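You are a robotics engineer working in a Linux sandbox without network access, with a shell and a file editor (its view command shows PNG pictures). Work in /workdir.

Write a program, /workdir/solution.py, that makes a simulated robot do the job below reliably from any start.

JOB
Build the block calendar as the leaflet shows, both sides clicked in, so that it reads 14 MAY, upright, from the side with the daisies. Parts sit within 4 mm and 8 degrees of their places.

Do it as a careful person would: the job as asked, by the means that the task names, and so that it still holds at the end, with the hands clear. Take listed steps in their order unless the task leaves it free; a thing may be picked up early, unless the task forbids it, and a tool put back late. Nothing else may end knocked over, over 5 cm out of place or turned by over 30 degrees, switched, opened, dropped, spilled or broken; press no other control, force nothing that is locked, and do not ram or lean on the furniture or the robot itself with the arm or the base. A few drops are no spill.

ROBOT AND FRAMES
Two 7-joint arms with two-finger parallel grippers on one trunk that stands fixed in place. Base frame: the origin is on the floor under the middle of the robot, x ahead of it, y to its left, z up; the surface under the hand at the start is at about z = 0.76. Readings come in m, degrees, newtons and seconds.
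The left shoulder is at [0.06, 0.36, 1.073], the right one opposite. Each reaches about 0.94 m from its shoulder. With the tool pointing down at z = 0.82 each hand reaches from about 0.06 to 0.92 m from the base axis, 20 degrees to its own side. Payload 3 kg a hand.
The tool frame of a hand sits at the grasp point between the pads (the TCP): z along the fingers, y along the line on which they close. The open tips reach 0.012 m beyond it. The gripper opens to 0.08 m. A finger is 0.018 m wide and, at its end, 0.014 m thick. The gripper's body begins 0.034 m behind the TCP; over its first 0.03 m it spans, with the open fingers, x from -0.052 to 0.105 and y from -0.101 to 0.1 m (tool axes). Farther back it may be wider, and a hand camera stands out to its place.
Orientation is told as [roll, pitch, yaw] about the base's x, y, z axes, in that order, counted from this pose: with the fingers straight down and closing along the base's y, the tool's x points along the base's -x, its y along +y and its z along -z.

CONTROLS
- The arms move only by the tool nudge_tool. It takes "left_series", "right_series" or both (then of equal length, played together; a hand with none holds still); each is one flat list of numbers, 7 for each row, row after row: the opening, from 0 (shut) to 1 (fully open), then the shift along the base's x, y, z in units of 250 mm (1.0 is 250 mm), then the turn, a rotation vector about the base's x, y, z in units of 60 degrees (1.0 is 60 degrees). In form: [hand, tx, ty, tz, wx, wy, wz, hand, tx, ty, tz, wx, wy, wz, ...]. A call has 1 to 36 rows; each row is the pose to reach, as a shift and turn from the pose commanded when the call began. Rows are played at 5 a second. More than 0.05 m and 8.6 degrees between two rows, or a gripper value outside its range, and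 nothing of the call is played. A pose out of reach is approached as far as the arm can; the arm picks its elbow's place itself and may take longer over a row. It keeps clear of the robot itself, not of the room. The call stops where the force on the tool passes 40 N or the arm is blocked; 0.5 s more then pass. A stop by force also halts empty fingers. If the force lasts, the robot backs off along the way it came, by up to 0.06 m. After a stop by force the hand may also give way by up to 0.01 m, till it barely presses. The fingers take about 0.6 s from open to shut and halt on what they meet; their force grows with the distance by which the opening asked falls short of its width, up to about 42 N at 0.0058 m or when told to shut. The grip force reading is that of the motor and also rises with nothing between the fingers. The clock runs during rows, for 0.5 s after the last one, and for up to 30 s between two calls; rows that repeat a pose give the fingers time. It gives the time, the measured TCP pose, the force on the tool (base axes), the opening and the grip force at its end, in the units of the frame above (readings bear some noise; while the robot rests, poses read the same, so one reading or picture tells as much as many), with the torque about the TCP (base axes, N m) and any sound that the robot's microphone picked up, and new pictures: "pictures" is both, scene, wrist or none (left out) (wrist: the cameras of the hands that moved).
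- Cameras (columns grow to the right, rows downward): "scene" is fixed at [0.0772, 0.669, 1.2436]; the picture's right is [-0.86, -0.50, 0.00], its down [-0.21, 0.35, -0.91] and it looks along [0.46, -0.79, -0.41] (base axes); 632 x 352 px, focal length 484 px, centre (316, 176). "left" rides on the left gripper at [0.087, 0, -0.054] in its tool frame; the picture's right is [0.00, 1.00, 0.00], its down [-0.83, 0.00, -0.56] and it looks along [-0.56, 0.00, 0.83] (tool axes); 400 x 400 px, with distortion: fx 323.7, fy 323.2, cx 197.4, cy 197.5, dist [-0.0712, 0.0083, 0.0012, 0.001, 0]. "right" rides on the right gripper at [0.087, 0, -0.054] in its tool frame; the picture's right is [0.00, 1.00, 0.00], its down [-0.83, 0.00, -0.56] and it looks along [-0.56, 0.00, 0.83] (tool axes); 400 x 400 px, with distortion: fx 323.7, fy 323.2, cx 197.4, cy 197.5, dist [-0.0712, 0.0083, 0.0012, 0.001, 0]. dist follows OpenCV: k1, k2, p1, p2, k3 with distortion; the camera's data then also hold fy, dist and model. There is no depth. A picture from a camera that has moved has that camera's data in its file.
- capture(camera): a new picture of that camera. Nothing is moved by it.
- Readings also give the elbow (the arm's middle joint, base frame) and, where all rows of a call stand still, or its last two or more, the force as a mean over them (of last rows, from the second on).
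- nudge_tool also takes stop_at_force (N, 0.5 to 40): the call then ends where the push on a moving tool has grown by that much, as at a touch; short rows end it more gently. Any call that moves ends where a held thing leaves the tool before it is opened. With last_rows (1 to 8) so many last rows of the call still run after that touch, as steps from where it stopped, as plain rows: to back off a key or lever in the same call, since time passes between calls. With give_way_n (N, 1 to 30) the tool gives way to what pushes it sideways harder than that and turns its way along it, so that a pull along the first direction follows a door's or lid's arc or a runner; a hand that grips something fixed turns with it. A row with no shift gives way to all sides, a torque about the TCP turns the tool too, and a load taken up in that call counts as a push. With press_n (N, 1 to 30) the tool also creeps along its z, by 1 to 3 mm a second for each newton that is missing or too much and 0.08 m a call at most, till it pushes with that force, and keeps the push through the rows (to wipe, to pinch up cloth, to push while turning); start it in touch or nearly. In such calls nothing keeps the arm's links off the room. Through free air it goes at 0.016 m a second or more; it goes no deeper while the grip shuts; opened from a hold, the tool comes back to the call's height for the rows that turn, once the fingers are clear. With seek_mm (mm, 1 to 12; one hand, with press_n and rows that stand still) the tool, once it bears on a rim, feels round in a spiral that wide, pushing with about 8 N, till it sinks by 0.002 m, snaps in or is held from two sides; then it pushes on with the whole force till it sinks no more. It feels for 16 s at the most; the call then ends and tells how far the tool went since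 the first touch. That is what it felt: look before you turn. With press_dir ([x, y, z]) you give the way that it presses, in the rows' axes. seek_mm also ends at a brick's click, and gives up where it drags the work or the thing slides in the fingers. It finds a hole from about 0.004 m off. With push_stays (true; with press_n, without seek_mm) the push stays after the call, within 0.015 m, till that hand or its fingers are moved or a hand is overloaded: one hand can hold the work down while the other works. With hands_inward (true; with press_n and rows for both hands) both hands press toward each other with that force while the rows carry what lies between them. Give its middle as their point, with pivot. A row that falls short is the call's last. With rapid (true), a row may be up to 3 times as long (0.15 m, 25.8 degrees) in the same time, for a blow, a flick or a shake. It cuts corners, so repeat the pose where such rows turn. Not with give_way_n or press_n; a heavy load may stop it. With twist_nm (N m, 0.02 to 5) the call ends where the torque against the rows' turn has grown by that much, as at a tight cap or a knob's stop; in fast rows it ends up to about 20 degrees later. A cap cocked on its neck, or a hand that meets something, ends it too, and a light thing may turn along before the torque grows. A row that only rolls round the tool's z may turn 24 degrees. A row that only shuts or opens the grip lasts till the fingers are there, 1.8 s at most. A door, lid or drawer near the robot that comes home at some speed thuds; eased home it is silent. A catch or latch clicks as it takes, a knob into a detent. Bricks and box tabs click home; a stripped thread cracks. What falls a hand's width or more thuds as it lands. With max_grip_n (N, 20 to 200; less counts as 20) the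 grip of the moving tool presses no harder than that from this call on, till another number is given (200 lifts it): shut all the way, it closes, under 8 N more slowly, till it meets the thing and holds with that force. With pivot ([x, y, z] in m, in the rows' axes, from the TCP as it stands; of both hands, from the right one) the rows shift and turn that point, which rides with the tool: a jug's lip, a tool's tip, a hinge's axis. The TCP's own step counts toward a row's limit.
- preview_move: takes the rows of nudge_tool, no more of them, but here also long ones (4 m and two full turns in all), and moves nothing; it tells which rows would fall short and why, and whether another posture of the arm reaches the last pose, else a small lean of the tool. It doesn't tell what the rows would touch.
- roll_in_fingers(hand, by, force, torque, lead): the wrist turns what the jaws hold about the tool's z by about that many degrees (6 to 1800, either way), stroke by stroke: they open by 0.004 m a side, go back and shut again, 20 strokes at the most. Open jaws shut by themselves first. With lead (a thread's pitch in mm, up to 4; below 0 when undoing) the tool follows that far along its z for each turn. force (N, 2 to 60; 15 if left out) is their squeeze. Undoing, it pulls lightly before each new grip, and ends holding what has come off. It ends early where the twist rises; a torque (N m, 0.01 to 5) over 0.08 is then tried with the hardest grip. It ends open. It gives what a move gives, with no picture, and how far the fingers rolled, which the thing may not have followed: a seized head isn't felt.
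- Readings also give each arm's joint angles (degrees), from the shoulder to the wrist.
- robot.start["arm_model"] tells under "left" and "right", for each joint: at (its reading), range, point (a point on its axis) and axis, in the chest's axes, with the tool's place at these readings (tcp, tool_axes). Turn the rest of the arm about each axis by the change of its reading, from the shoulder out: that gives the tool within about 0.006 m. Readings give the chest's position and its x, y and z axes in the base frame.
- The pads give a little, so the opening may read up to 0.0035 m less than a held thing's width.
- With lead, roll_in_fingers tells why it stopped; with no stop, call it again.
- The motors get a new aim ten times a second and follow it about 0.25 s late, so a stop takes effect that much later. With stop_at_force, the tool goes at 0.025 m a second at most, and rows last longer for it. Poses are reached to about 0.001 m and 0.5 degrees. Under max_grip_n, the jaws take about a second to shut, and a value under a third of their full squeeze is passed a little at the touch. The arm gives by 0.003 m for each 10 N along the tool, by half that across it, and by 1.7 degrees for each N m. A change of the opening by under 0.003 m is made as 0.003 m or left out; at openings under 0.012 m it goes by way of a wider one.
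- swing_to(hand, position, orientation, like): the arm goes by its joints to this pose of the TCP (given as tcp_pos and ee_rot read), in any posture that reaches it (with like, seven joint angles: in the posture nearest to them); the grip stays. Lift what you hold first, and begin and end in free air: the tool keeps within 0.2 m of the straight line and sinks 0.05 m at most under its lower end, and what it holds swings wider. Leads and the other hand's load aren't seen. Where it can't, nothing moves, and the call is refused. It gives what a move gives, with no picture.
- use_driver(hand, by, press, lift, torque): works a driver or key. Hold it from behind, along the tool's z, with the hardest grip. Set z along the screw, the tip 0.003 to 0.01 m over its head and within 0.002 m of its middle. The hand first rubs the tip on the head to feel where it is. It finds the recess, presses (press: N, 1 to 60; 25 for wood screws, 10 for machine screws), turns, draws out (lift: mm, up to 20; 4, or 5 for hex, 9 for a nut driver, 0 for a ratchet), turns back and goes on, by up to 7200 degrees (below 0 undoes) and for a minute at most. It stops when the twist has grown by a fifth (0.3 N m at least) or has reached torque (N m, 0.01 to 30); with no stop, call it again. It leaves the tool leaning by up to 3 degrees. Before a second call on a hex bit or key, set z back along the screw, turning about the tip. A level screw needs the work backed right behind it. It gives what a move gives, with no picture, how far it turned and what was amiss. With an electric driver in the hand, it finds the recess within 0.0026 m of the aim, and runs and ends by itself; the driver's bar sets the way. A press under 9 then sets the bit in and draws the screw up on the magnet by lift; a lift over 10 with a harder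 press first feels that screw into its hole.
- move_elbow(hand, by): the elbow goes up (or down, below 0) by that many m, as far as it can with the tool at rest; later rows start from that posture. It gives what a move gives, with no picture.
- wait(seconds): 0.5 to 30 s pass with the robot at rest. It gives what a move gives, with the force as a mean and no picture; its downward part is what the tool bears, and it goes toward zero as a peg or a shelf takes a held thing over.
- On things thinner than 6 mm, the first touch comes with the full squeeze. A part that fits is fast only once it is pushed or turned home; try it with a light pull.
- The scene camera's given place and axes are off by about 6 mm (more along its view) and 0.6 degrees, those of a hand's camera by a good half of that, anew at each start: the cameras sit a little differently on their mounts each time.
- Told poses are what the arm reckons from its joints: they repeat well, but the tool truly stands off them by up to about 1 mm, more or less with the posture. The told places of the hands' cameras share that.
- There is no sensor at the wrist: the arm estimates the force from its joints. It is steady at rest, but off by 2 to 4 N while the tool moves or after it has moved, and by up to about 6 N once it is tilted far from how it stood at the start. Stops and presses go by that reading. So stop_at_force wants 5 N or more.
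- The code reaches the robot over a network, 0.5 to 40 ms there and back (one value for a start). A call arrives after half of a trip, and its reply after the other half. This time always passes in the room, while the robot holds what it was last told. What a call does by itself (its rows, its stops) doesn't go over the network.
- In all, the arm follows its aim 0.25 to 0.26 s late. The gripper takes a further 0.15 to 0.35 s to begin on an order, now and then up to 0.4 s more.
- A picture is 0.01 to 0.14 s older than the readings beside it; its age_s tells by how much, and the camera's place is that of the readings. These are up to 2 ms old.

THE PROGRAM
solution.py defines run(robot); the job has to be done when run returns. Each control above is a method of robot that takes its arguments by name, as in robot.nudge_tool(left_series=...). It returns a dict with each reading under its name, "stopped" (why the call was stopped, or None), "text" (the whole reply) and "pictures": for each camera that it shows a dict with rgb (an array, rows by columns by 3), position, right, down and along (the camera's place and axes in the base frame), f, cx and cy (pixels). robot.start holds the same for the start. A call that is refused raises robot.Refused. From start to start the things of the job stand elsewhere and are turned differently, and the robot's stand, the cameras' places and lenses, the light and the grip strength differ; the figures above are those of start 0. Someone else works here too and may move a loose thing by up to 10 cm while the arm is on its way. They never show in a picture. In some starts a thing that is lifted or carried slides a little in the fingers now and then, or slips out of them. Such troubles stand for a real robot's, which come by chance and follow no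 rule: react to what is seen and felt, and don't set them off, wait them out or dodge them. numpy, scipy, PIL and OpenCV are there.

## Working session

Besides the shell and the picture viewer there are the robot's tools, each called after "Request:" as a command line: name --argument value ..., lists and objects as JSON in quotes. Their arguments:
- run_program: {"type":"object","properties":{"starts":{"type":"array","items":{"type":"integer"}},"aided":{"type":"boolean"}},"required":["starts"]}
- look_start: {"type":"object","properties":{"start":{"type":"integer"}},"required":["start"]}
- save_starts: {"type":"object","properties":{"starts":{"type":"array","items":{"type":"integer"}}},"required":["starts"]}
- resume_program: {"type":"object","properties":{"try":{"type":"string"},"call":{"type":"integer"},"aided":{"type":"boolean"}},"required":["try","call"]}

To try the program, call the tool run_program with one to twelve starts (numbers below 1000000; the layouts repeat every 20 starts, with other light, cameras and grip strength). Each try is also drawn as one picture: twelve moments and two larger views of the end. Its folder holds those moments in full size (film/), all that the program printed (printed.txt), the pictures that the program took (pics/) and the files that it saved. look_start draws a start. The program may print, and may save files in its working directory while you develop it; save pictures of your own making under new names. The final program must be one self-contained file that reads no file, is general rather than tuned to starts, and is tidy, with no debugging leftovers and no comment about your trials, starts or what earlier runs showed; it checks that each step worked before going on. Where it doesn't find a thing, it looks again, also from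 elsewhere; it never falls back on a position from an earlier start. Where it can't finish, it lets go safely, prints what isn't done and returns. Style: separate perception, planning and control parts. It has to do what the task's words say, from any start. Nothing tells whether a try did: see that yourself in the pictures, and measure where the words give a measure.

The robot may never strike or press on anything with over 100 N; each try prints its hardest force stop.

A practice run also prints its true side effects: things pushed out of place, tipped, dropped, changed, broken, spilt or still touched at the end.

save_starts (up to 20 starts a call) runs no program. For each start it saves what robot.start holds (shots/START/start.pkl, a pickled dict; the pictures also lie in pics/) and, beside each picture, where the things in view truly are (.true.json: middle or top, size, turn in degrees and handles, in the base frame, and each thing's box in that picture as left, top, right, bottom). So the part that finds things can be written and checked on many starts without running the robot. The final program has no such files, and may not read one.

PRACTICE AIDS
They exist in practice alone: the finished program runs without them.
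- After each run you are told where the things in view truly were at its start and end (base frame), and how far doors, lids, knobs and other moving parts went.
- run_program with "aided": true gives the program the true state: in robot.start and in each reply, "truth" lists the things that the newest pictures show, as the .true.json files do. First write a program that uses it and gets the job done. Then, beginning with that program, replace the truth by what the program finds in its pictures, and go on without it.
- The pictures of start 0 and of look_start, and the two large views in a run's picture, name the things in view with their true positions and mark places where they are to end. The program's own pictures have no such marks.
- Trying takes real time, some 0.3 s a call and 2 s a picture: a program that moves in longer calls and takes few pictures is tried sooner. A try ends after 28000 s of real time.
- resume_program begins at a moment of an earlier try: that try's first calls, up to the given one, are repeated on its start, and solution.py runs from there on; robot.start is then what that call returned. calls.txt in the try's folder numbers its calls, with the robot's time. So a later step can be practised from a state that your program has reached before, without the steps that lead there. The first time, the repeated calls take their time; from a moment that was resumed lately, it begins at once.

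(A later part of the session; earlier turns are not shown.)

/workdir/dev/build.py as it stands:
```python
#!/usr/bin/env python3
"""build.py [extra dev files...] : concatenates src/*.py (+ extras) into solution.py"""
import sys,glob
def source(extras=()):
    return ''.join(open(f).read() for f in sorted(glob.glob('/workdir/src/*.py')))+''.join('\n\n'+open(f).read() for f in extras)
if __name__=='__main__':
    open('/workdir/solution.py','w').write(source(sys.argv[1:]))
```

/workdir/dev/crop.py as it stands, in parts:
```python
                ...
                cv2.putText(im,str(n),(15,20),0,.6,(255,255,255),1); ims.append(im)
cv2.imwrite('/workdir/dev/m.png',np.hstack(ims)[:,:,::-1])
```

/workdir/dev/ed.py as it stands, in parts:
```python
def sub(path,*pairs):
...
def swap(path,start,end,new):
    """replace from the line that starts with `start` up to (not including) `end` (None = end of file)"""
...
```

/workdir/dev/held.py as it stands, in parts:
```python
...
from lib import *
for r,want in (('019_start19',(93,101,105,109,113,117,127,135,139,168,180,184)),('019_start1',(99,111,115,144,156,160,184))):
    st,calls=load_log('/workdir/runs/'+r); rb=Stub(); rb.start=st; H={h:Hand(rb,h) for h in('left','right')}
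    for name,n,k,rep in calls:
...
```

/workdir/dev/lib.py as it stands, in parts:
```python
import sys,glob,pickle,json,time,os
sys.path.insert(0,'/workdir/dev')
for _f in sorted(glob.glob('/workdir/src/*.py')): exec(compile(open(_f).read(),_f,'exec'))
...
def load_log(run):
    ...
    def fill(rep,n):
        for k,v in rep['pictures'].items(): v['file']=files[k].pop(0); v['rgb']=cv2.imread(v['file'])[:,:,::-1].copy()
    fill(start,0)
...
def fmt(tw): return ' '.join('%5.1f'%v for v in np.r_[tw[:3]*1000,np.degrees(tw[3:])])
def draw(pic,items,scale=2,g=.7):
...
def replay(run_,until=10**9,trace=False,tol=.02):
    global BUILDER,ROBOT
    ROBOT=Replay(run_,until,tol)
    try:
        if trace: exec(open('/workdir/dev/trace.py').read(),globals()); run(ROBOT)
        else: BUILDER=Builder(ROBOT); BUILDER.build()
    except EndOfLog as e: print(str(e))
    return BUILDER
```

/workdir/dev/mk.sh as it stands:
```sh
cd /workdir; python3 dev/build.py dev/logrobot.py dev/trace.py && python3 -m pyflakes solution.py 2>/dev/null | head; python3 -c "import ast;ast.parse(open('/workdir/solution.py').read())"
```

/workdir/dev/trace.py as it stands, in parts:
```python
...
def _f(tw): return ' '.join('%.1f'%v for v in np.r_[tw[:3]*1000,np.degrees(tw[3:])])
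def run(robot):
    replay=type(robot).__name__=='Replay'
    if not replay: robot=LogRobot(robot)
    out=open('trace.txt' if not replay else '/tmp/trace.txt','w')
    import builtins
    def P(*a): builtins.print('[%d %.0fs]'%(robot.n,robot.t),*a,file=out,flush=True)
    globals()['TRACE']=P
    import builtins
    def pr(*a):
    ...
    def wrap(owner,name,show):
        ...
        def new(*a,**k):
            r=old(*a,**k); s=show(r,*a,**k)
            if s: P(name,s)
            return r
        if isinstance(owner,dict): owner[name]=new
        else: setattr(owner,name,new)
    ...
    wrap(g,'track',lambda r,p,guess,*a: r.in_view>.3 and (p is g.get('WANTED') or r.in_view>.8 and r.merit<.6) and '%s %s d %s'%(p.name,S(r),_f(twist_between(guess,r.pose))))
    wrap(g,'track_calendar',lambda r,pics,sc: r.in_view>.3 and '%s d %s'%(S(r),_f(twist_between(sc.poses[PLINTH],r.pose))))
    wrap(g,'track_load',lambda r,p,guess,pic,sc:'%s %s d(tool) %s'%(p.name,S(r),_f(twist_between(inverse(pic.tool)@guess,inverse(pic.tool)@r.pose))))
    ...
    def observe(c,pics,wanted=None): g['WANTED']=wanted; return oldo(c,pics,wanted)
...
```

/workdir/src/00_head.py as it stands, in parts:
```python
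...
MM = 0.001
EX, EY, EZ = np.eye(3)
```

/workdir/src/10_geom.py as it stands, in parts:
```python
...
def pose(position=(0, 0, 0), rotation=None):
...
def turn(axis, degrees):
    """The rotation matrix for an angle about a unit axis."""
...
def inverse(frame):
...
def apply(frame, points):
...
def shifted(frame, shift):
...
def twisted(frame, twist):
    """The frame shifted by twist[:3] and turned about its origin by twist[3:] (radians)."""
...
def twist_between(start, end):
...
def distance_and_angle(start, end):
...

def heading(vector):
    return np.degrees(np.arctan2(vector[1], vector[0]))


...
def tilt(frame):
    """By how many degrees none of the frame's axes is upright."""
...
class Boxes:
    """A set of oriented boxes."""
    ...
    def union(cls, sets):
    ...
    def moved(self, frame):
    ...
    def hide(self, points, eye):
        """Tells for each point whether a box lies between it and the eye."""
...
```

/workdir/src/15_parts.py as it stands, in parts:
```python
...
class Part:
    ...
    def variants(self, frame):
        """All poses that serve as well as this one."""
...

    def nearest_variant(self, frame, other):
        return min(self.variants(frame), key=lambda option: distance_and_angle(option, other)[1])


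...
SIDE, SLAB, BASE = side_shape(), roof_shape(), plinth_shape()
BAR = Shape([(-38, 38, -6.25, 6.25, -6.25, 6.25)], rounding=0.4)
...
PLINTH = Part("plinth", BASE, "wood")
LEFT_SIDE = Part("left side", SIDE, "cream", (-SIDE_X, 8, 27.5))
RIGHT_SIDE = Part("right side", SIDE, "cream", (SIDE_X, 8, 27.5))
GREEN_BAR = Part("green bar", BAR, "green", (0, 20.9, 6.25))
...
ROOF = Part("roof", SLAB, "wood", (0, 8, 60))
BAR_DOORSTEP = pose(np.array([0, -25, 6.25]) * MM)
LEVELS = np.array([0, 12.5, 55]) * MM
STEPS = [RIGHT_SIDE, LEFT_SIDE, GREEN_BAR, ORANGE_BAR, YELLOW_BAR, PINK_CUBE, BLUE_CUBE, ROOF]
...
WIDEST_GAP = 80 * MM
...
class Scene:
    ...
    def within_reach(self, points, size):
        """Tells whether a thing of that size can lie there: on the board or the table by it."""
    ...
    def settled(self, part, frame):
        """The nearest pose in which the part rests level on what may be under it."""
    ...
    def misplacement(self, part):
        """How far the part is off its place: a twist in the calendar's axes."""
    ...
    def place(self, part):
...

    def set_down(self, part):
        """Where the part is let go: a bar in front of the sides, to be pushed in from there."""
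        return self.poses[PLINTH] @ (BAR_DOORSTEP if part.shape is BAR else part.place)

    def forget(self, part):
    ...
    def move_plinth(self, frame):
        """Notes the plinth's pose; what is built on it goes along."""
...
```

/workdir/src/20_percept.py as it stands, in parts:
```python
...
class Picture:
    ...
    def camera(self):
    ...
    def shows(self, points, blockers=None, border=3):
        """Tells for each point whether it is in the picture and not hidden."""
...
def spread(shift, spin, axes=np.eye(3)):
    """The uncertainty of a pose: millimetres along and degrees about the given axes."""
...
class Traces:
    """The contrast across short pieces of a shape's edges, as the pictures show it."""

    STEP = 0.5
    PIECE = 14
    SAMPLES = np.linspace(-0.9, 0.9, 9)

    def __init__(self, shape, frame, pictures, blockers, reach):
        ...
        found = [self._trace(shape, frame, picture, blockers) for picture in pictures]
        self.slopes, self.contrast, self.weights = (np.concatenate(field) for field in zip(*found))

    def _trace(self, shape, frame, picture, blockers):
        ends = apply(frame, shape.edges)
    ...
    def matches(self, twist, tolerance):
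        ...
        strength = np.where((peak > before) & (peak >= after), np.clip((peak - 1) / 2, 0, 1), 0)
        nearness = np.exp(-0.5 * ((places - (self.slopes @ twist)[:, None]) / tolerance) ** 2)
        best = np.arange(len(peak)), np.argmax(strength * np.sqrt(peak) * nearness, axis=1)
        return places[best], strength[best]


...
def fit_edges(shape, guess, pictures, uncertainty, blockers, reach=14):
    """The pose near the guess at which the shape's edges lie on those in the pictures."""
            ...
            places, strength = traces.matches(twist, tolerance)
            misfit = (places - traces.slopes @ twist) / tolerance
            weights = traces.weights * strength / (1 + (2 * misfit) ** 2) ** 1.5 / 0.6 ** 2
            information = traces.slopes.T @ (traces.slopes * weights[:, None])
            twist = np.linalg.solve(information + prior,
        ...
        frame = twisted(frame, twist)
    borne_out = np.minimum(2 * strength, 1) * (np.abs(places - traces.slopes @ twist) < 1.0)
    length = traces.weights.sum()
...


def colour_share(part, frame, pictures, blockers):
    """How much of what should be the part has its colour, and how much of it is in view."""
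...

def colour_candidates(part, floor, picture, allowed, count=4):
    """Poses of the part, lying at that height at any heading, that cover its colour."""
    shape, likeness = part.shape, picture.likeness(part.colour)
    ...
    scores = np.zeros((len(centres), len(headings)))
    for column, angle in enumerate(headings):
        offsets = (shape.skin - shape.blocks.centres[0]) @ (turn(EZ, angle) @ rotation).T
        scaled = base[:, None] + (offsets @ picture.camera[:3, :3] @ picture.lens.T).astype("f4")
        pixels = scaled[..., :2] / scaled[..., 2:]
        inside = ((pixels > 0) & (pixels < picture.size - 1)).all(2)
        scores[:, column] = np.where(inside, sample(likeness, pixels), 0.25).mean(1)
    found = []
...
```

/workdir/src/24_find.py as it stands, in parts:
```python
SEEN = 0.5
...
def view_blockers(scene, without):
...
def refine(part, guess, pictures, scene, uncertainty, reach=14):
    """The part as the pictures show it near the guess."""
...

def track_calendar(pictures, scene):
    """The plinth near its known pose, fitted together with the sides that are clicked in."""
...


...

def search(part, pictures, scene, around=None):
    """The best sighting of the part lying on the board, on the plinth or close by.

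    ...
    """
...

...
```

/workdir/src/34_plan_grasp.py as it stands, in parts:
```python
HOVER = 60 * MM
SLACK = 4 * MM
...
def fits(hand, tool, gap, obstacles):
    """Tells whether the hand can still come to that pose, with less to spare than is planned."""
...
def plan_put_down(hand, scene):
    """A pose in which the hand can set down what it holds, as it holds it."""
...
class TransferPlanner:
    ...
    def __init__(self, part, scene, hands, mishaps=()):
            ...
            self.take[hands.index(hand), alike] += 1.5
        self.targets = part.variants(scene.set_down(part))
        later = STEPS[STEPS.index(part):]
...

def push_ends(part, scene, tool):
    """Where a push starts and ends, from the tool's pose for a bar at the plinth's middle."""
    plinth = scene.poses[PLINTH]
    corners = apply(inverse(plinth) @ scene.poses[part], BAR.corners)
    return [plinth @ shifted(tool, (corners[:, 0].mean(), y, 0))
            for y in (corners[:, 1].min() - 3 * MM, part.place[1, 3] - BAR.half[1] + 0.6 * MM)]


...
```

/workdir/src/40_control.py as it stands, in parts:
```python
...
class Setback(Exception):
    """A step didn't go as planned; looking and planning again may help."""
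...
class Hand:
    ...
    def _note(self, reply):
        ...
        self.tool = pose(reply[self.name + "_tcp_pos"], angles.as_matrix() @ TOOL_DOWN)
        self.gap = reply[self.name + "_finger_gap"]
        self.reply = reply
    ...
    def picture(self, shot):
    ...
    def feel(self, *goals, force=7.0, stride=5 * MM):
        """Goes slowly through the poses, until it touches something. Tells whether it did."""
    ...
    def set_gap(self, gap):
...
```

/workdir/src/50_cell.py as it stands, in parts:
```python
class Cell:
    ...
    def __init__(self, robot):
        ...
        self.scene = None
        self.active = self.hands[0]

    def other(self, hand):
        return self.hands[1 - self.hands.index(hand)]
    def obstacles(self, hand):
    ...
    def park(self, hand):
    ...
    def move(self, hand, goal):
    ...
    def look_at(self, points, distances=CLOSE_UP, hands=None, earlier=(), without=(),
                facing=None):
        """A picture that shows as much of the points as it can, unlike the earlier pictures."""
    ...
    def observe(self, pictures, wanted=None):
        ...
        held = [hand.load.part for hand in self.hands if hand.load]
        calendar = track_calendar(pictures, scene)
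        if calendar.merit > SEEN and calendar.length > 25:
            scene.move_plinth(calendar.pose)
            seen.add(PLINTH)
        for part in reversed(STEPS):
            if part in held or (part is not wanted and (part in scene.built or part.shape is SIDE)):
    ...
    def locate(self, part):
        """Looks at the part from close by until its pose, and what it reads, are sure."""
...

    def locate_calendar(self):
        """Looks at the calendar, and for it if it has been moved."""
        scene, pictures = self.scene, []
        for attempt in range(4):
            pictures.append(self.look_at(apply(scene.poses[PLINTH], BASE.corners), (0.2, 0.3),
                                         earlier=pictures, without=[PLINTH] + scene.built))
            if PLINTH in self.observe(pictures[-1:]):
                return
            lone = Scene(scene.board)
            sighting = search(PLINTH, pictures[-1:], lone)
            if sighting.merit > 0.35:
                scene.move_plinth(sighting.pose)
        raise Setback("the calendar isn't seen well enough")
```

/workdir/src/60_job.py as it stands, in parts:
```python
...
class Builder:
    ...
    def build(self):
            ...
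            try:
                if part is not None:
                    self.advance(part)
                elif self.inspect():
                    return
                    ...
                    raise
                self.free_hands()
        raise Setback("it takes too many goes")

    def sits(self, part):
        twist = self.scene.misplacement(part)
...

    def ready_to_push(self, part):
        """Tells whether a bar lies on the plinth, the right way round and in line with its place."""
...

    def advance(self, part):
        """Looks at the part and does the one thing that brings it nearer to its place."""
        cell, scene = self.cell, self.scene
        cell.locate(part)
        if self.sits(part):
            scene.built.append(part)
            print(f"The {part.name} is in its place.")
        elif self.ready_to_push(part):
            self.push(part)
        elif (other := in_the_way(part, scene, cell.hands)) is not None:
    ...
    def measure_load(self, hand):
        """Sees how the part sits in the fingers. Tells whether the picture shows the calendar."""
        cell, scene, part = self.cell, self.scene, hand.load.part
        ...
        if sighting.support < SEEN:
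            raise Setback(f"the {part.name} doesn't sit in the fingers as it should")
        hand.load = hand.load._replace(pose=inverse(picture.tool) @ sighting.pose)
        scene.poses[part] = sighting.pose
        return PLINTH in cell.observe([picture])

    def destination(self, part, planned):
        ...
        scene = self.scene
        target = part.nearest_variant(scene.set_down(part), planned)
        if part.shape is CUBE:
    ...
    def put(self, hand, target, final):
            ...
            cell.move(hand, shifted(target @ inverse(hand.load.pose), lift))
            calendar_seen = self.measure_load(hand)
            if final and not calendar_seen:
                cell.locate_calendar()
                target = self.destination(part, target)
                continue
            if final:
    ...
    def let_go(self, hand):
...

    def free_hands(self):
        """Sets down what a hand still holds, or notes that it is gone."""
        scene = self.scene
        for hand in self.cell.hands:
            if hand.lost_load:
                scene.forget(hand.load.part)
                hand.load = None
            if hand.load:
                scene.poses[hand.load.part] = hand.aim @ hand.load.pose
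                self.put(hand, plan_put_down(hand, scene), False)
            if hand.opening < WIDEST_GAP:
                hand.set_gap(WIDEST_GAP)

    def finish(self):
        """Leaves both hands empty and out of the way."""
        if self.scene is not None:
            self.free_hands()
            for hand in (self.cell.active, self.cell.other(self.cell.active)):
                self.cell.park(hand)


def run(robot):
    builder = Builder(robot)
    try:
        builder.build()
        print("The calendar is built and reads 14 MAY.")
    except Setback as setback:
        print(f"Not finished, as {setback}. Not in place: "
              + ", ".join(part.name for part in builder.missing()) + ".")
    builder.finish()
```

```bash
cd /workdir; cat > /tmp/e.py <<'E'
exec(open('/workdir/dev/ed.py').read())
sub('15_','''BAR_DOORSTEP = pose(np.array([0, -25, 6.25]) * MM)
''','''# A bar fits between the sides with under a millimetre to spare. So it is laid askew, with one
# end just behind their front edges, and the push that follows swings the other end in.
ENTRANCE = -13 * MM
BAR_DOORSTEPS = [pose(np.array([0.8 * lead, -24, 6.25]) * MM, turn(EZ, 15 * lead))
                 for lead in (-1, 1)]
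''','''    def set_down(self, part):
        """Where the part is let go: a bar in front of the sides, to be pushed in from there."""
        return self.poses[PLINTH] @ (BAR_DOORSTEP if part.shape is BAR else part.place)
''','''    def set_downs(self, part):
        """The poses in which the part may be let go; a bar is pushed in from there."""
        return [variant for spot in (BAR_DOORSTEPS if part.shape is BAR else [part.place])
                for variant in part.variants(self.poses[PLINTH] @ spot)]
''','''    def nearest_variant(self, frame, other):
        return min(self.variants(frame), key=lambda option: distance_and_angle(option, other)[1])
''','''    def nearest_variant(self, frame, other):
        return least_turned(self.variants(frame), other)
''')
sub('10_','''def heading(vector):''','''def least_turned(options, frame):
    return min(options, key=lambda option: distance_and_angle(option, frame)[1])


def heading(vector):''')
sub('34_','self.targets = part.variants(scene.set_down(part))','self.targets = scene.set_downs(part)',
'''def push_ends(part, scene, tool):
    """Where a push starts and ends, from the tool's pose for a bar at the plinth's middle."""
    plinth = scene.poses[PLINTH]
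    corners = apply(inverse(plinth) @ scene.poses[part], BAR.corners)
    return [plinth @ shifted(tool, (corners[:, 0].mean(), y, 0))
            for y in (corners[:, 1].min() - 3 * MM, part.place[1, 3] - BAR.half[1] + 0.6 * MM)]
''','''def ready_to_push(part, scene):
    """Tells whether it is a bar that lies so on the plinth that a push takes it to its place."""
    x, y, z, roll, pitch, yaw = scene.misplacement(part)
    if (part.shape is not BAR or y > 0 or abs(x) > 6 * MM or abs(z) > 2 * MM
            or np.degrees(np.hypot(roll, pitch)) > 5 or np.degrees(abs(yaw)) > 30):
        return False
    back = part.place[1, 3] + y + BAR.half[1] * np.cos(yaw) - ENTRANCE
    leading, trailing = back + np.array([1, -1]) * BAR.half[0] * abs(np.sin(yaw))
    return trailing > 1 * MM or (leading > 1.5 * MM and trailing < -8 * MM
                                 and x * np.sign(yaw) > -1 * MM)


def push_ends(part, scene, tool):
    """Where a push starts and ends, from the tool's pose for a bar at the plinth's middle."""
    plinth = scene.poses[PLINTH]
    x, y, *_, yaw = scene.misplacement(part)
    front = part.place[1, 3] - BAR.half[1]
    return [plinth @ shifted(tool, (x, front + along, 0))
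            for along in (y - 3 * MM - 14 * MM * abs(np.tan(yaw)), 0.6 * MM)]
''')
sub('20_','''def colour_candidates(part, floor, picture, allowed, count=4):
    """Poses of the part, lying at that height at any heading, that cover its colour."""''',
'''def colour_candidates(part, floor, picture, allowed, cover=None, count=4):
    """Poses of the part, lying at that height at any heading, that cover its colour.

    cover: boxes in the part's frame that hide some of it
    """''',
'''    for column, angle in enumerate(headings):
        offsets = (shape.skin - shape.blocks.centres[0]) @ (turn(EZ, angle) @ rotation).T
''','''    for column, angle in enumerate(headings):
        turned, skin = turn(EZ, angle) @ rotation, shape.skin
        if cover is not None:
            skin = skin[~cover.hide(skin, (picture.camera[:3, 3] - centres.mean(0)) @ turned)]
        offsets = (skin - shape.blocks.centres[0]) @ turned.T
''')
swap('24_','def track_calendar','def search(part','''def built_up(scene):
    """What is built on the plinth, as boxes in its frame."""
    return Boxes.union(part.shape.solids.moved(part.place) for part in scene.built)


def track_calendar(guess, pictures, scene, doubt=(3, 2)):
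    """The plinth near the guess, fitted together with the sides that are clicked in."""
    sides = [part for part in scene.built if part.shape is SIDE]
    whole = copy.copy(BASE)
    whole.edges = np.concatenate([apply(part.place, part.shape.edges) for part in [PLINTH] + sides])
    whole.solids = Boxes.union([BASE.solids, built_up(scene)])
    blockers, (shift, spin) = view_blockers(scene, [PLINTH] + scene.built), doubt
    sighting = fit_edges(whole, scene.settled(PLINTH, guess), pictures,
                         spread((shift, shift, 0.5), (0.2, 0.2, spin)), blockers, 6 * shift)
    blockers = Boxes.union([blockers, built_up(scene).moved(sighting.pose)])
    sighting.colour = colour_share(PLINTH, sighting.pose, pictures, blockers)[0]
    sighting.in_view = sighting.length / 60
    return sighting


def search_calendar(picture, scene):
    """The best sighting of the calendar, wherever it stands in the picture."""
    guesses = colour_candidates(PLINTH, scene.floor, picture,
                                lambda points: scene.within_reach(points, 0), built_up(scene))
    guesses += [guess @ pose(rotation=turn(EZ, 180)) for guess in guesses]
    return max((track_calendar(guess, [picture], scene, (5, 4))
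                for guess in guesses + [scene.poses[PLINTH]]),
               key=lambda sighting: sighting.merit)


def track_load(part, guess, picture, scene):
    """The held part. Between the pads it is apt to slide down or to turn, and hardly else.

    One picture leaves open how far off it is, so it's taken to have slid no more than it must.
    """
    across = picture.tool[:3, 1]
    lever = guess[:3, 3] - apply(picture.tool, 5 * MM * EZ)
    sink, swing = np.append(-EZ * MM, (0, 0, 0)), np.radians([*np.cross(across, lever), *across])
    lopsided = min(0.1 + abs(np.cross(lever, EZ) @ across) / (20 * MM), 1.0)
    play = spread((0.6 if part.shape is BAR else 0.15, 0.5, 0.15), (0.4, 0.1, 0.4),
                  picture.tool[:3, :3])
    near = refine(part, guess, [picture], scene,
                  np.column_stack([play, sink, lopsided * swing]), 18)
    if near.support > 0.85:
        return near
    loose = np.column_stack([2 * play, 3 * sink, 5 * lopsided * swing])
    tries = [refine(part, twisted(guess, depth * sink + angle * swing), [picture], scene, loose, 28)
             for angle in (0, 12, -12) for depth in (0, 5, 10)]
    for sighting in tries:
        if sighting.support > near.support + 0.08:
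            near = sighting
    return near


''')
sub('50_','''        self.active = self.hands[0]
''','''        self.active = self.hands[0]
        self.calendar_strayed = False
''','''        calendar = track_calendar(pictures, scene)
        if calendar.merit > SEEN and calendar.length > 25:
            scene.move_plinth(calendar.pose)
            seen.add(PLINTH)
''','''        calendar = track_calendar(scene.poses[PLINTH], pictures, scene)
        if calendar.support > 0.62 and calendar.length > 25:
            scene.move_plinth(calendar.pose)
            seen.add(PLINTH)
            self.calendar_strayed = False
        elif calendar.support < 0.5 and calendar.length > 40:
            self.calendar_strayed = True
''')
swap('50_','    def locate_calendar',None,'''    def locate_calendar(self):
        """Looks at the calendar, and for it if it has been moved."""
        scene, pictures = self.scene, []
        for distances in ((0.2, 0.3), (0.2, 0.3), (0.3, 0.38), (0.2, 0.3), (0.2, 0.3)):
            pictures.append(self.look_at(apply(scene.poses[PLINTH], BASE.corners), distances,
                                         earlier=pictures, without=[PLINTH] + scene.built))
            if PLINTH in self.observe(pictures[-1:]):
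                return
            sighting = search_calendar(pictures[-1], scene)
            if sighting.merit > 0.35:
                scene.move_plinth(sighting.pose)
                pictures = []
        raise Setback("the calendar isn't seen well enough")
''')
swap('60_','    def ready_to_push','    def advance','')
sub('60_','self.ready_to_push(part):\n            self.push','ready_to_push(part, scene):\n            self.push','self.ready_to_push(part)','ready_to_push(part, scene)',
'''        cell.locate(part)
        if self.sits''','''        cell.locate(part)
        if cell.calendar_strayed:
            cell.locate_calendar()
            cell.locate(part)
        if self.sits''',
'''            try:
                if part is not None:
''','''            try:
                self.free_hands()
                if part is not None:
''','''                    raise
                self.free_hands()
''','''                    raise
''','target = part.nearest_variant(scene.set_down(part), planned)','target = least_turned(scene.set_downs(part), planned)')
swap('60_','    def free_hands','def run(robot)','''    def free_hands(self):
        """Sets down what a hand still holds, or notes that it is gone."""
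        for hand in self.cell.hands:
            if hand.load and not hand.lost_load:
                self.put_down(hand)
            if hand.load:
                self.scene.forget(hand.load.part)
                hand.load = None
            if hand.opening < WIDEST_GAP:
                hand.set_gap(WIDEST_GAP)

    def put_down(self, hand):
        """Sets the held part down on the board; by feel alone if it isn't seen in the fingers."""
        scene, part = self.scene, hand.load.part
        scene.poses[part] = hand.aim @ hand.load.pose
        target = plan_put_down(hand, scene)
        self.cell.move(hand, shifted(target @ inverse(hand.load.pose), HOVER * EZ))
        self.measure_load(hand)
        tool = target @ inverse(hand.load.pose)
        if not fits(hand, tool, hand.load.width + SLACK, scene.obstacles([part])):
            tool = shifted(hand.aim, -HOVER * EZ)
        hand.feel(tool)
        self.let_go(hand)

    def finish(self):
        """Leaves both hands empty and out of the way."""
        for _ in range(3 * (self.scene is not None)):
            try:
                self.free_hands()
                for hand in (self.cell.active, self.cell.other(self.cell.active)):
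                    self.cell.park(hand)
                return
            except Setback as setback:
                print(f"Clearing the hands again: {setback}.")


''')
sub('60_','''        """Sees how the part sits in the fingers. Tells whether the picture shows the calendar."""''','''        """Sees how the part sits in the fingers. Returns the parts that the picture shows."""''',
'''            raise Setback(f"the {part.name} doesn't sit in the fingers as it should")
        hand.load =''','''            return set()
        hand.load =''','return PLINTH in cell.observe([picture])','return {part} | cell.observe([picture])',
'''            calendar_seen = self.measure_load(hand)
            if final and not calendar_seen:
''','''            seen = self.measure_load(hand)
            if part not in seen:
                raise Setback(f"the {part.name} doesn't sit in the fingers as it should")
            if final and PLINTH not in seen:
''')
sub('dev/trace.py',"wrap(g,'track_calendar',lambda r,pics,sc: r.in_view>.3 and","wrap(g,'search_calendar',lambda r,pic,sc:'%s d %s'%(S(r),_f(twist_between(sc.poses[PLINTH],r.pose))))\n    wrap(g,'track_calendar',lambda r,guess,pics,sc,*a: r.in_view>.3 and not a and")
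E
python3 /tmp/e.py; sh dev/mk.sh
cat > /tmp/t.py <<'E'
import sys; sys.path.insert(0,'/workdir/dev')
from lib import *
# in-hand fits and calendar search, on logged pictures
for r,until,want in (('019_start19',90,(101,105,135,139,168)),('019_start1',93,(111,115,144,184,203,205,216)),('019_start2',90,(119,123))):
    B=replay('/workdir/runs/'+r,until,tol=10); sc=B.scene; st,calls=load_log('/workdir/runs/'+r)
    for name,n,k,rep in calls:
        if n in want and isinstance(rep,dict):
            for h,v in rep['pictures'].items():
                H=[x for x in B.cell.hands if x.name==h][0]; H.gap=rep[h+'_finger_gap']; p=H.picture(v)
                t=[t for t in rep['truth'] if 'green' in t['name'] or 'OCT' in t['name']][0]
                if H.gap<.02:
                    g=pose(t['centre'],turn(EZ,t['yaw'])); sc.poses[GREEN_BAR]=g
                    loc=inverse(p.tool)@g; loc[:3,3]=np.array([1 if n<120 or r=='019_start19' else -1 if n==144 else 0,0,9.3 if n!=184 else 8])*MM; loc[:3,:3]=Rotation.from_euler('xyz',np.round(Rotation.from_matrix(loc[:3,:3]).as_euler('xyz',degrees=True)/[90,8,90])*[90,8,90],degrees=True).as_matrix(); g=p.tool@loc
                    for i in range(3):
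                        s=track_load(GREEN_BAR,g,p,sc); print(r,n,'load s%.2f'%s.support,fmt(twist_between(loc,inverse(p.tool)@s.pose)),'tilt %.1f'%tilt(s.pose)); g=s.pose
                s=track_calendar(sc.poses[PLINTH],[p],sc); print(r,n,'cal s%.2f c%.2f n%.0f'%(s.support,s.colour,s.length))
                if s.support<.6:
                    t0=time.time(); s=search_calendar(p,sc); print('   search s%.2f c%.2f n%.0f'%(s.support,s.colour,s.length),fmt(twist_between(sc.poses[PLINTH],s.pose)),'%.1fs'%(time.time()-t0))
E
python3 /tmp/t.py | grep -v "is in its"
```

```text
diverged at 67: nudge_toolTraceback (most recent call last):
  File "/tmp/t.py", line 9, in <module>
    H=[x for x in B.cell.hands if x.name==h][0]; H.gap=rep[h+'_finger_gap']; p=H.picture(v)
                                                       ~~~^^^^^^^^^^^^^^^^^
KeyError: 'right_finger_gap'
```

```bash
cd /workdir; sed -i "s/B=replay('\/workdir\/runs\/'+r,until,tol=10); sc=B.scene;/B=replay('\/workdir\/runs\/'+r,66,tol=10); sc=B.scene; sc.built=[RIGHT_SIDE,LEFT_SIDE]; sc.poses.update({q:sc.place(q) for q in sc.built});/; s/H.gap=rep\[h+'_finger_gap'\]/H.gap=last[h+'_finger_gap']/; s/^        if n in want and/        if name=='nudge_tool': last=rep\n        if n in want and/" /tmp/t.py; python3 /tmp/t.py | grep -v "is in its"
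```

```text
end at 66
019_start19 101 load s0.75   2.2   0.7   7.0   0.1  11.6   0.2 tilt 11.5
019_start19 101 load s0.75   2.2   0.7   7.1   0.2  11.6   0.1 tilt 11.5
019_start19 101 load s0.75   2.1   0.7   7.1   0.2  11.6   0.1 tilt 11.5
019_start19 101 cal s0.79 c0.72 n92
019_start19 105 load s0.87   0.4   0.6   0.4   0.0   0.0   0.3 tilt 0.4
019_start19 105 load s0.87   0.5   0.6   0.3  -0.0   0.0   0.3 tilt 0.5
019_start19 105 load s0.87   0.6   0.6   0.3  -0.1   0.1   0.3 tilt 0.5
019_start19 105 cal s0.82 c0.68 n93
019_start19 135 load s0.92  -0.6  -0.4  -0.2   0.1  -0.2   0.4 tilt 0.5
019_start19 135 load s0.92  -0.6  -0.4  -0.1   0.2  -0.2   0.5 tilt 0.5
019_start19 135 load s0.92  -0.7  -0.5  -0.1   0.2  -0.2   0.5 tilt 0.5
019_start19 135 cal s0.84 c0.59 n101
019_start19 139 load s0.86  -0.2  -0.3  -0.5   0.0  -0.0  -0.0 tilt 0.5
019_start19 139 load s0.82  -0.2  -0.3  -0.5   0.0  -0.0  -0.0 tilt 0.5
019_start19 139 load s0.81  -0.3  -0.3  -0.5   0.1  -0.1   0.0 tilt 0.5
019_start19 139 cal s0.78 c0.58 n99
019_start19 168 load s0.91  -0.2  -0.2   0.1  -0.1   0.0  -0.0 tilt 0.2
019_start19 168 load s0.95  -0.3  -0.3   0.2  -0.1   0.0   0.0 tilt 0.2
019_start19 168 load s0.95  -0.3  -0.3   0.2  -0.1   0.0   0.1 tilt 0.2
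019_start19 168 cal s0.81 c0.66 n100
diverged at 49: nudge_tool
019_start1 111 load s0.88   0.1  -1.3   0.4  -0.2   0.0   0.5 tilt 0.5
019_start1 111 load s0.94   0.2  -1.3   0.3  -0.3   0.1   0.6 tilt 0.5
019_start1 111 load s0.94   0.2  -1.3   0.3  -0.3   0.1   0.6 tilt 0.6
019_start1 111 cal s0.80 c0.81 n96
019_start1 115 load s0.89   0.4  -1.3   0.1  -0.4   0.2   0.6 tilt 0.6
019_start1 115 load s0.89   0.5  -1.3   0.0  -0.4   0.2   0.6 tilt 0.7
019_start1 115 load s0.89   0.5  -1.3   0.0  -0.5   0.2   0.6 tilt 0.7
019_start1 115 cal s0.77 c0.75 n90
019_start1 144 load s0.83   0.3  -1.0   0.3  -0.2  -0.0  -0.0 tilt 0.1
019_start1 144 load s0.94   0.3  -1.2   0.3  -0.2  -0.0   0.3 tilt 0.2
019_start1 144 load s0.90   0.4  -1.3   0.2  -0.3   0.0   0.5 tilt 0.2
019_start1 144 cal s0.78 c0.79 n96
019_start1 184 load s0.95  -1.5  -0.8   0.5  -0.2  -0.4  -0.0 tilt 0.5
019_start1 184 load s0.95  -1.6  -0.8   0.6  -0.3  -0.4  -0.0 tilt 0.6
019_start1 184 load s0.95  -1.7  -0.8   0.7  -0.3  -0.5  -0.0 tilt 0.6
019_start1 184 cal s0.88 c0.81 n101
019_start1 203 cal s0.30 c0.46 n114
   search s0.94 c0.82 n110  21.5  -4.7   0.1   0.0  -0.1   6.4 1.2s
019_start1 205 cal s0.18 c0.31 n154
   search s0.88 c0.76 n155  21.2  -4.9  -0.3  -0.1  -0.2   6.5 1.7s
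019_start1 216 cal s0.29 c0.28 n95
   search s0.88 c0.64 n94  21.6  -5.9   0.2  -0.1  -0.1   5.9 0.6s
end at 66
019_start2 119 cal s0.35 c0.34 n85
   search s0.92 c0.82 n85  20.2  -3.5  -0.6  -0.1  -0.2   6.3 0.8s
019_start2 123 cal s0.28 c0.43 n88
   search s0.96 c0.85 n91  20.2  -3.6  -0.2  -0.1  -0.1   6.2 0.6s
```

```bash
cd /workdir; cat > /tmp/t2.py <<'E'
import sys; sys.path.insert(0,'/workdir/dev')
from lib import *
r='019_start19'; ims=[]
B=replay('/workdir/runs/'+r,66,tol=10); sc=B.scene; sc.built=[RIGHT_SIDE,LEFT_SIDE]; sc.poses.update({q:sc.place(q) for q in sc.built}); st,calls=load_log('/workdir/runs/'+r)
for name,n,k,rep in calls:
    if name=='nudge_tool': last=rep
    if n in (101,105,139) and isinstance(rep,dict):
        for h,v in rep['pictures'].items():
            H=[x for x in B.cell.hands if x.name==h][0]; H.gap=last[h+'_finger_gap']; p=H.picture(v)
            t=[t for t in rep['truth'] if 'green' in t['name'] or 'OCT' in t['name']][0]
            g=pose(t['centre'],turn(EZ,t['yaw']))
            loc=inverse(p.tool)@g; loc[:3,3]=np.array([1,0,9.3])*MM; loc[:3,:3]=Rotation.from_euler('xyz',np.round(Rotation.from_matrix(loc[:3,:3]).as_euler('xyz',degrees=True)/[90,8,90])*[90,8,90],degrees=True).as_matrix(); g=p.tool@loc
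            s=refine(GREEN_BAR,g,[p],sc,np.column_stack([spread((.6,.5,.15),(.4,.1,.4),p.tool[:3,:3]),np.append(-EZ*MM,(0,0,0))]),18)
            print(n,'%.2f'%s.support,fmt(twist_between(loc,inverse(p.tool)@s.pose)))
            for f in (g,s.pose): ims.append(draw(p,[(BAR,f)],3)[630:,480:700])
cv2.imwrite('/workdir/dev/m.png',np.hstack(ims)[:,:,::-1])
E
python3 /tmp/t2.py
```

```text
end at 66
101 0.66   0.3   0.6   0.5   0.0  -0.0   0.3
105 0.87   0.4   0.6   0.4   0.0   0.0   0.3
139 0.86  -0.2  -0.3  -0.5   0.0  -0.0  -0.0
```

View /workdir/dev/m.png

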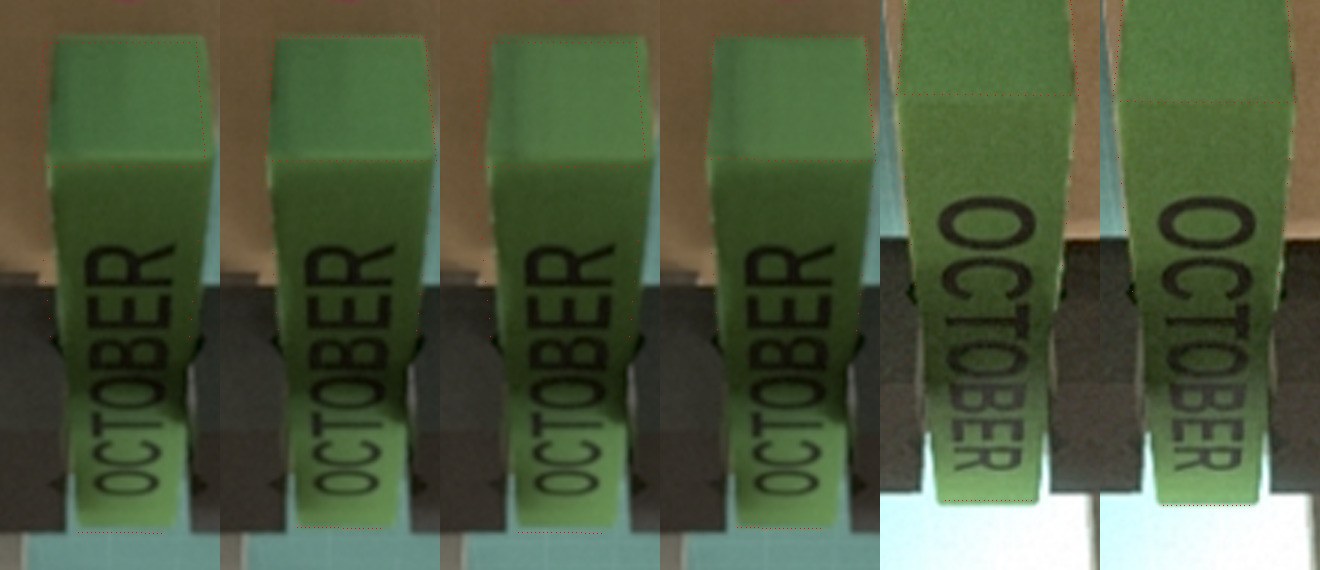

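```bash
cd /workdir; cat > /tmp/e.py <<'E'
exec(open('/workdir/dev/ed.py').read())
sub('20_','''        self.slopes, self.contrast, self.weights = (np.concatenate(field) for field in zip(*found))
''','''        self.slopes, self.contrast, self.weights = (np.concatenate(field) for field in zip(*found))
        self.grain = np.maximum(0.33 * MM * np.linalg.norm(self.slopes[:, :3], axis=1), 1.0)
''','''    """The contrast across short pieces of a shape's edges, as the pictures show it."""
''','''    """The contrast across short pieces of a shape's edges, as the pictures show it.

    grain: by how many pixels a piece may be off; more than one where it is close to the lens
    """
''','''        nearness = np.exp(-0.5 * ((places - (self.slopes @ twist)[:, None]) / tolerance) ** 2)
''','''        misfit = (places - (self.slopes @ twist)[:, None]) / self.grain[:, None]
        nearness = np.exp(-0.5 * (misfit / tolerance) ** 2)
''','''            misfit = (places - traces.slopes @ twist) / tolerance
            weights = traces.weights * strength / (1 + (2 * misfit) ** 2) ** 1.5 / 0.6 ** 2
''','''            misfit = (places - traces.slopes @ twist) / traces.grain
            weights = (traces.weights * strength / (1 + (2 * misfit / tolerance) ** 2) ** 1.5
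                       / (0.6 * traces.grain) ** 2)
''','(np.abs(places - traces.slopes @ twist) < 1.0)','(np.abs(misfit) < 1.0)')
sub('24_','''    if near.support > 0.85:
        return near
    loose = np.column_stack([2 * play, 3 * sink, 5 * lopsided * swing])
    tries = [refine(part, twisted(guess, depth * sink + angle * swing), [picture], scene, loose, 28)
             for angle in (0, 12, -12) for depth in (0, 5, 10)]
    for sighting in tries:
        if sighting.support > near.support + 0.08:
            near = sighting
    return near
''','''    if near.support > 0.85:
        return near
    loose = np.column_stack([2 * play, 3 * sink, 5 * lopsided * swing])
    tries = [refine(part, twisted(guess, depth * sink + angle * swing), [picture], scene, loose, 28)
             for angle in (0, 12, -12) for depth in (0, 5, 10)]

    def credit(sighting):
        turned = distance_and_angle(guess, sighting.pose)[1] > 4 * lopsided + 1
        return sighting.support + 0.08 * (sighting is near) - 0.08 * turned

    return max(tries + [near], key=credit)
''')
E
python3 /tmp/e.py; sh dev/mk.sh; python3 /tmp/t.py | grep "load"| awk 'NR%3==1'
```

```text
019_start19 101 load s0.88   0.3   0.6   0.4   0.0   0.0   0.3 tilt 0.1
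019_start19 105 load s0.87   0.4   0.6   0.4   0.0   0.0   0.2 tilt 0.4
019_start19 135 load s0.97  -0.3  -0.2  -0.4   0.0  -0.0   0.1 tilt 0.3
019_start19 139 load s0.96  -0.1  -0.1  -0.6   0.0  -0.0  -0.1 tilt 0.5
019_start19 168 load s1.00  -0.3  -0.2   0.2  -0.1   0.0  -0.0 tilt 0.3
019_start1 111 load s0.89   0.1  -0.8   0.4  -0.1  -0.0  -0.3 tilt 0.3
019_start1 115 load s0.92   0.1  -0.7   0.3  -0.1   0.0  -0.3 tilt 0.5
019_start1 144 load s0.94   0.3  -0.9   0.4  -0.1  -0.0  -0.1 tilt 0.1
019_start1 184 load s0.95  -0.8  -0.7  -0.1  -0.0   0.0  -0.1 tilt 0.4
```

Request:
run_program --starts '[1,2,19]' --aided true

```text
start 1: the program ran to its end; ended at 31 s after 22 calls; force stops 0; side effects: none; picture: runs/020_start1/film.png
truly, at the start (base frame, m): green month bar middle [0.644, -0.269, 0.772], turned 107.0 degrees; orange month bar middle [0.774, -0.223, 0.772], turned 69.0 degrees; yellow month bar middle [0.721, -0.116, 0.772], turned -140.0 degrees; pink date cube middle [0.7, 0.287, 0.785], turned -34.0 degrees; blue date cube middle [0.728, 0.118, 0.785], turned 49.0 degrees; calendar roof middle [0.625, 0.014, 0.771], turned -75.0 degrees; calendar side middle [0.765, 0.233, 0.809], turned -90.0 degrees; calendar side middle [0.765, 0.187, 0.809], turned -90.0 degrees; teal work board middle [0.695, 0.01, 0.77], turned -90.0 degrees; calendar plinth middle [0.727, 0.01, 0.78], turned -90.0 degrees; long marker cap middle [0.921, 0.332, 0.775], turned 83.0 degrees; box lid middle [0.92, -0.36, 0.857], turned -90.0 degrees; lemon print bag clip lever middle [0.927, 0.432, 0.781], turned to -0.0 degrees (shut 0.0, open 20.0); lilac crystal pen middle [0.955, 0.348, 0.774], turned 85.0 degrees; lemon print bag clip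 middle [0.93, 0.433, 0.775], turned -69.0 degrees
truly, at the end (base frame, m): green month bar middle [0.644, -0.269, 0.772], turned 107.0 degrees; orange month bar middle [0.774, -0.223, 0.772], turned 69.0 degrees; yellow month bar middle [0.721, -0.116, 0.772], turned -140.0 degrees; pink date cube middle [0.7, 0.287, 0.785], turned -34.0 degrees; blue date cube middle [0.728, 0.118, 0.785], turned 49.0 degrees; calendar roof middle [0.625, 0.014, 0.771], turned -75.0 degrees; calendar side middle [0.765, 0.233, 0.809], turned -90.0 degrees; calendar side middle [0.765, 0.187, 0.809], turned -90.0 degrees
truly, parts that move: lemon print bag clip lever turns from 0 (shut) to 20 (open) degrees: -0 at the start, -0 to -0 on the way, -0 at the end
[17] Not finished, as the plinth isn't seen well enough. Not in place: right side, left side, green bar, orange bar, yellow bar, pink cube, blue cube, roof.

start 2: the program ran to its end; ended at 322 s after 167 calls; force stops 0; side effects: none; picture: runs/020_start2/film.png
truly, at the start (base frame, m): green month bar middle [0.749, -0.284, 0.772], turned 83.0 degrees; orange month bar middle [0.573, -0.041, 0.772], turned -29.0 degrees; yellow month bar middle [0.572, -0.196, 0.772], turned 115.0 degrees; pink date cube middle [0.632, -0.149, 0.785], turned 95.0 degrees; blue date cube middle [0.596, 0.227, 0.785], turned -105.0 degrees; calendar roof middle [0.581, -0.336, 0.771], turned -2.0 degrees; calendar side middle [0.715, 0.183, 0.809], turned -90.0 degrees; calendar side middle [0.715, 0.137, 0.809], turned -90.0 degrees; teal work board middle [0.645, -0.04, 0.77], turned -90.0 degrees; calendar plinth middle [0.677, -0.04, 0.78], turned -90.0 degrees; long marker cap middle [0.871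, 0.282, 0.775], turned 83.0 degrees; lemon print bag clip lever middle [0.878, 0.382, 0.781], turned to -0.0 degrees (shut 0.0, open 20.0); lilac crystal pen middle [0.905, 0.298, 0.774], turned 85.0 degrees; lemon print bag clip middle [0.88, 0.383, 0.775], turned -69.0 degrees; white pencil middle [0.925, 0.287, 0.774], turned 83.0 degrees; grey floral bag clip lever middle [0.87, 0.418, 0.781], turned to -0.0 degrees (shut 0.0, open 20.0)
truly, at the end (base frame, m): green month bar middle [0.7, -0.051, 0.788], turned 63.0 degrees; orange month bar middle [0.573, -0.041, 0.772], turned -29.0 degrees; yellow month bar middle [0.572, -0.196, 0.772], turned 115.0 degrees; pink date cube middle [0.632, -0.149, 0.785], turned 95.0 degrees; blue date cube middle [0.596, 0.227, 0.785], turned -105.0 degrees; calendar roof middle [0.581, -0.336, 0.771], turned -2.0 degrees; calendar side middle [0.702, -0.002, 0.811], turned -84.0 degrees; calendar side middle [0.711, -0.087, 0.811], turned -84.0 degrees
truly, parts that move: lemon print bag clip lever turns from 0 (shut) to 20 (open) degrees: -0 at the start, -0 to -0 on the way, -0 at the end; grey floral bag clip lever turns from 0 (shut) to 20 (open) degrees: -0 at the start, -0 to -0 on the way, -0 at the end; top right drawer cabinet drawer slides from 0 (shut) to 315 (open) mm: 0 at the start, 0 to 0 on the way, 0 at the end; second right drawer cabinet drawer slides from 0 (shut) to 315 (open) mm: 0 at the start, 0 to 0 on the way, 0 at the end; embosser lever turns from -22 (shut) to 2 (open) degrees: -22 at the start, -22 to -22 on the way, -22 at the end; biscuit clip lever turns from 0 (shut) to 16 (open) degrees: -0 at the start, -0 to -0 on the way, -0 at the end
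[116] Trying again: the green bar slipped out of the fingers.
[155] Trying again: there is no way to move the green bar.
[156] Trying again: there is no way to move the green bar.
[157] Trying again: there is no way to move the green bar.
[158] Trying again: there is no way to move the green bar.
[159] Trying again: there is no way to move the green bar.
[160] Trying again: there is no way to move the green bar.
[161] Trying again: there is no way to move the green bar.
[162] Trying again: there is no way to move the green bar.
[163] Trying again: there is no way to move the green bar.
[164] Trying again: there is no way to move the green bar.
[165] Trying again: there is no way to move the green bar.
[166] Trying again: there is no way to move the green bar.
[166] Not finished, as there is no way to move the green bar. Not in place: green bar, orange bar, yellow bar, pink cube, blue cube, roof.

start 19: the program ran to its end; ended at 269 s after 142 calls; force stops 0; side effects: none; picture: runs/020_start19/film.png
truly, at the start (base frame, m): green month bar middle [0.638, -0.077, 0.772], turned -113.0 degrees; orange month bar middle [0.696, -0.249, 0.772], turned -83.0 degrees; yellow month bar middle [0.568, 0.11, 0.772], turned 10.0 degrees; pink date cube middle [0.543, 0.192, 0.785], turned -83.0 degrees; blue date cube middle [0.697, 0.335, 0.785], turned -55.0 degrees; calendar roof middle [0.57, 0.01, 0.771], turned -90.0 degrees; calendar side middle [0.715, 0.283, 0.809], turned -90.0 degrees; calendar side middle [0.715, 0.237, 0.809], turned -90.0 degrees; calendar plinth middle [0.677, 0.06, 0.78], turned -90.0 degrees; teal work board middle [0.645, 0.06, 0.77], turned -90.0 degrees
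truly, at the end (base frame, m): green month bar middle [0.699, 0.07, 0.788], turned -63.0 degrees; orange month bar middle [0.696, -0.249, 0.772], turned -83.0 degrees; yellow month bar middle [0.568, 0.11, 0.772], turned 10.0 degrees; pink date cube middle [0.543, 0.192, 0.785], turned -83.0 degrees; blue date cube middle [0.697, 0.335, 0.785], turned -55.0 degrees; calendar roof middle [0.57, 0.01, 0.771], turned -90.0 degrees; calendar side middle [0.71, 0.106, 0.811], turned -97.0 degrees; calendar side middle [0.7, 0.021, 0.811], turned -97.0 degrees
truly, parts that move: top right drawer cabinet drawer slides from 0 (shut) to 315 (open) mm: 0 at the start, 0 to 0 on the way, 0 at the end; embosser lever turns from -22 (shut) to 2 (open) degrees: -22 at the start, -22 to -22 on the way, -22 at the end; biscuit clip lever turns from 0 (shut) to 16 (open) degrees: -0 at the start, -0 to -0 on the way, -0 at the end; floral notebook cover turns from 0 (shut) to 185 (open) degrees: -0 at the start, -0 to -0 on the way, -0 at the end
[129] Trying again: there is no way to move the green bar.
[130] Trying again: there is no way to move the green bar.
[131] Trying again: there is no way to move the green bar.
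[132] Trying again: there is no way to move the green bar.
[133] Trying again: there is no way to move the green bar.
[134] Trying again: there is no way to move the green bar.
[135] Trying again: there is no way to move the green bar.
[136] Trying again: there is no way to move the green bar.
[137] Trying again: there is no way to move the green bar.
[138] Trying again: there is no way to move the green bar.
[139] Trying again: there is no way to move the green bar.
[140] Trying again: there is no way to move the green bar.
[141] Trying again: there is no way to move the green bar.
[141] Not finished, as there is no way to move the green bar. Not in place: green bar, orange bar, yellow bar, pink cube, blue cube, roof.
```

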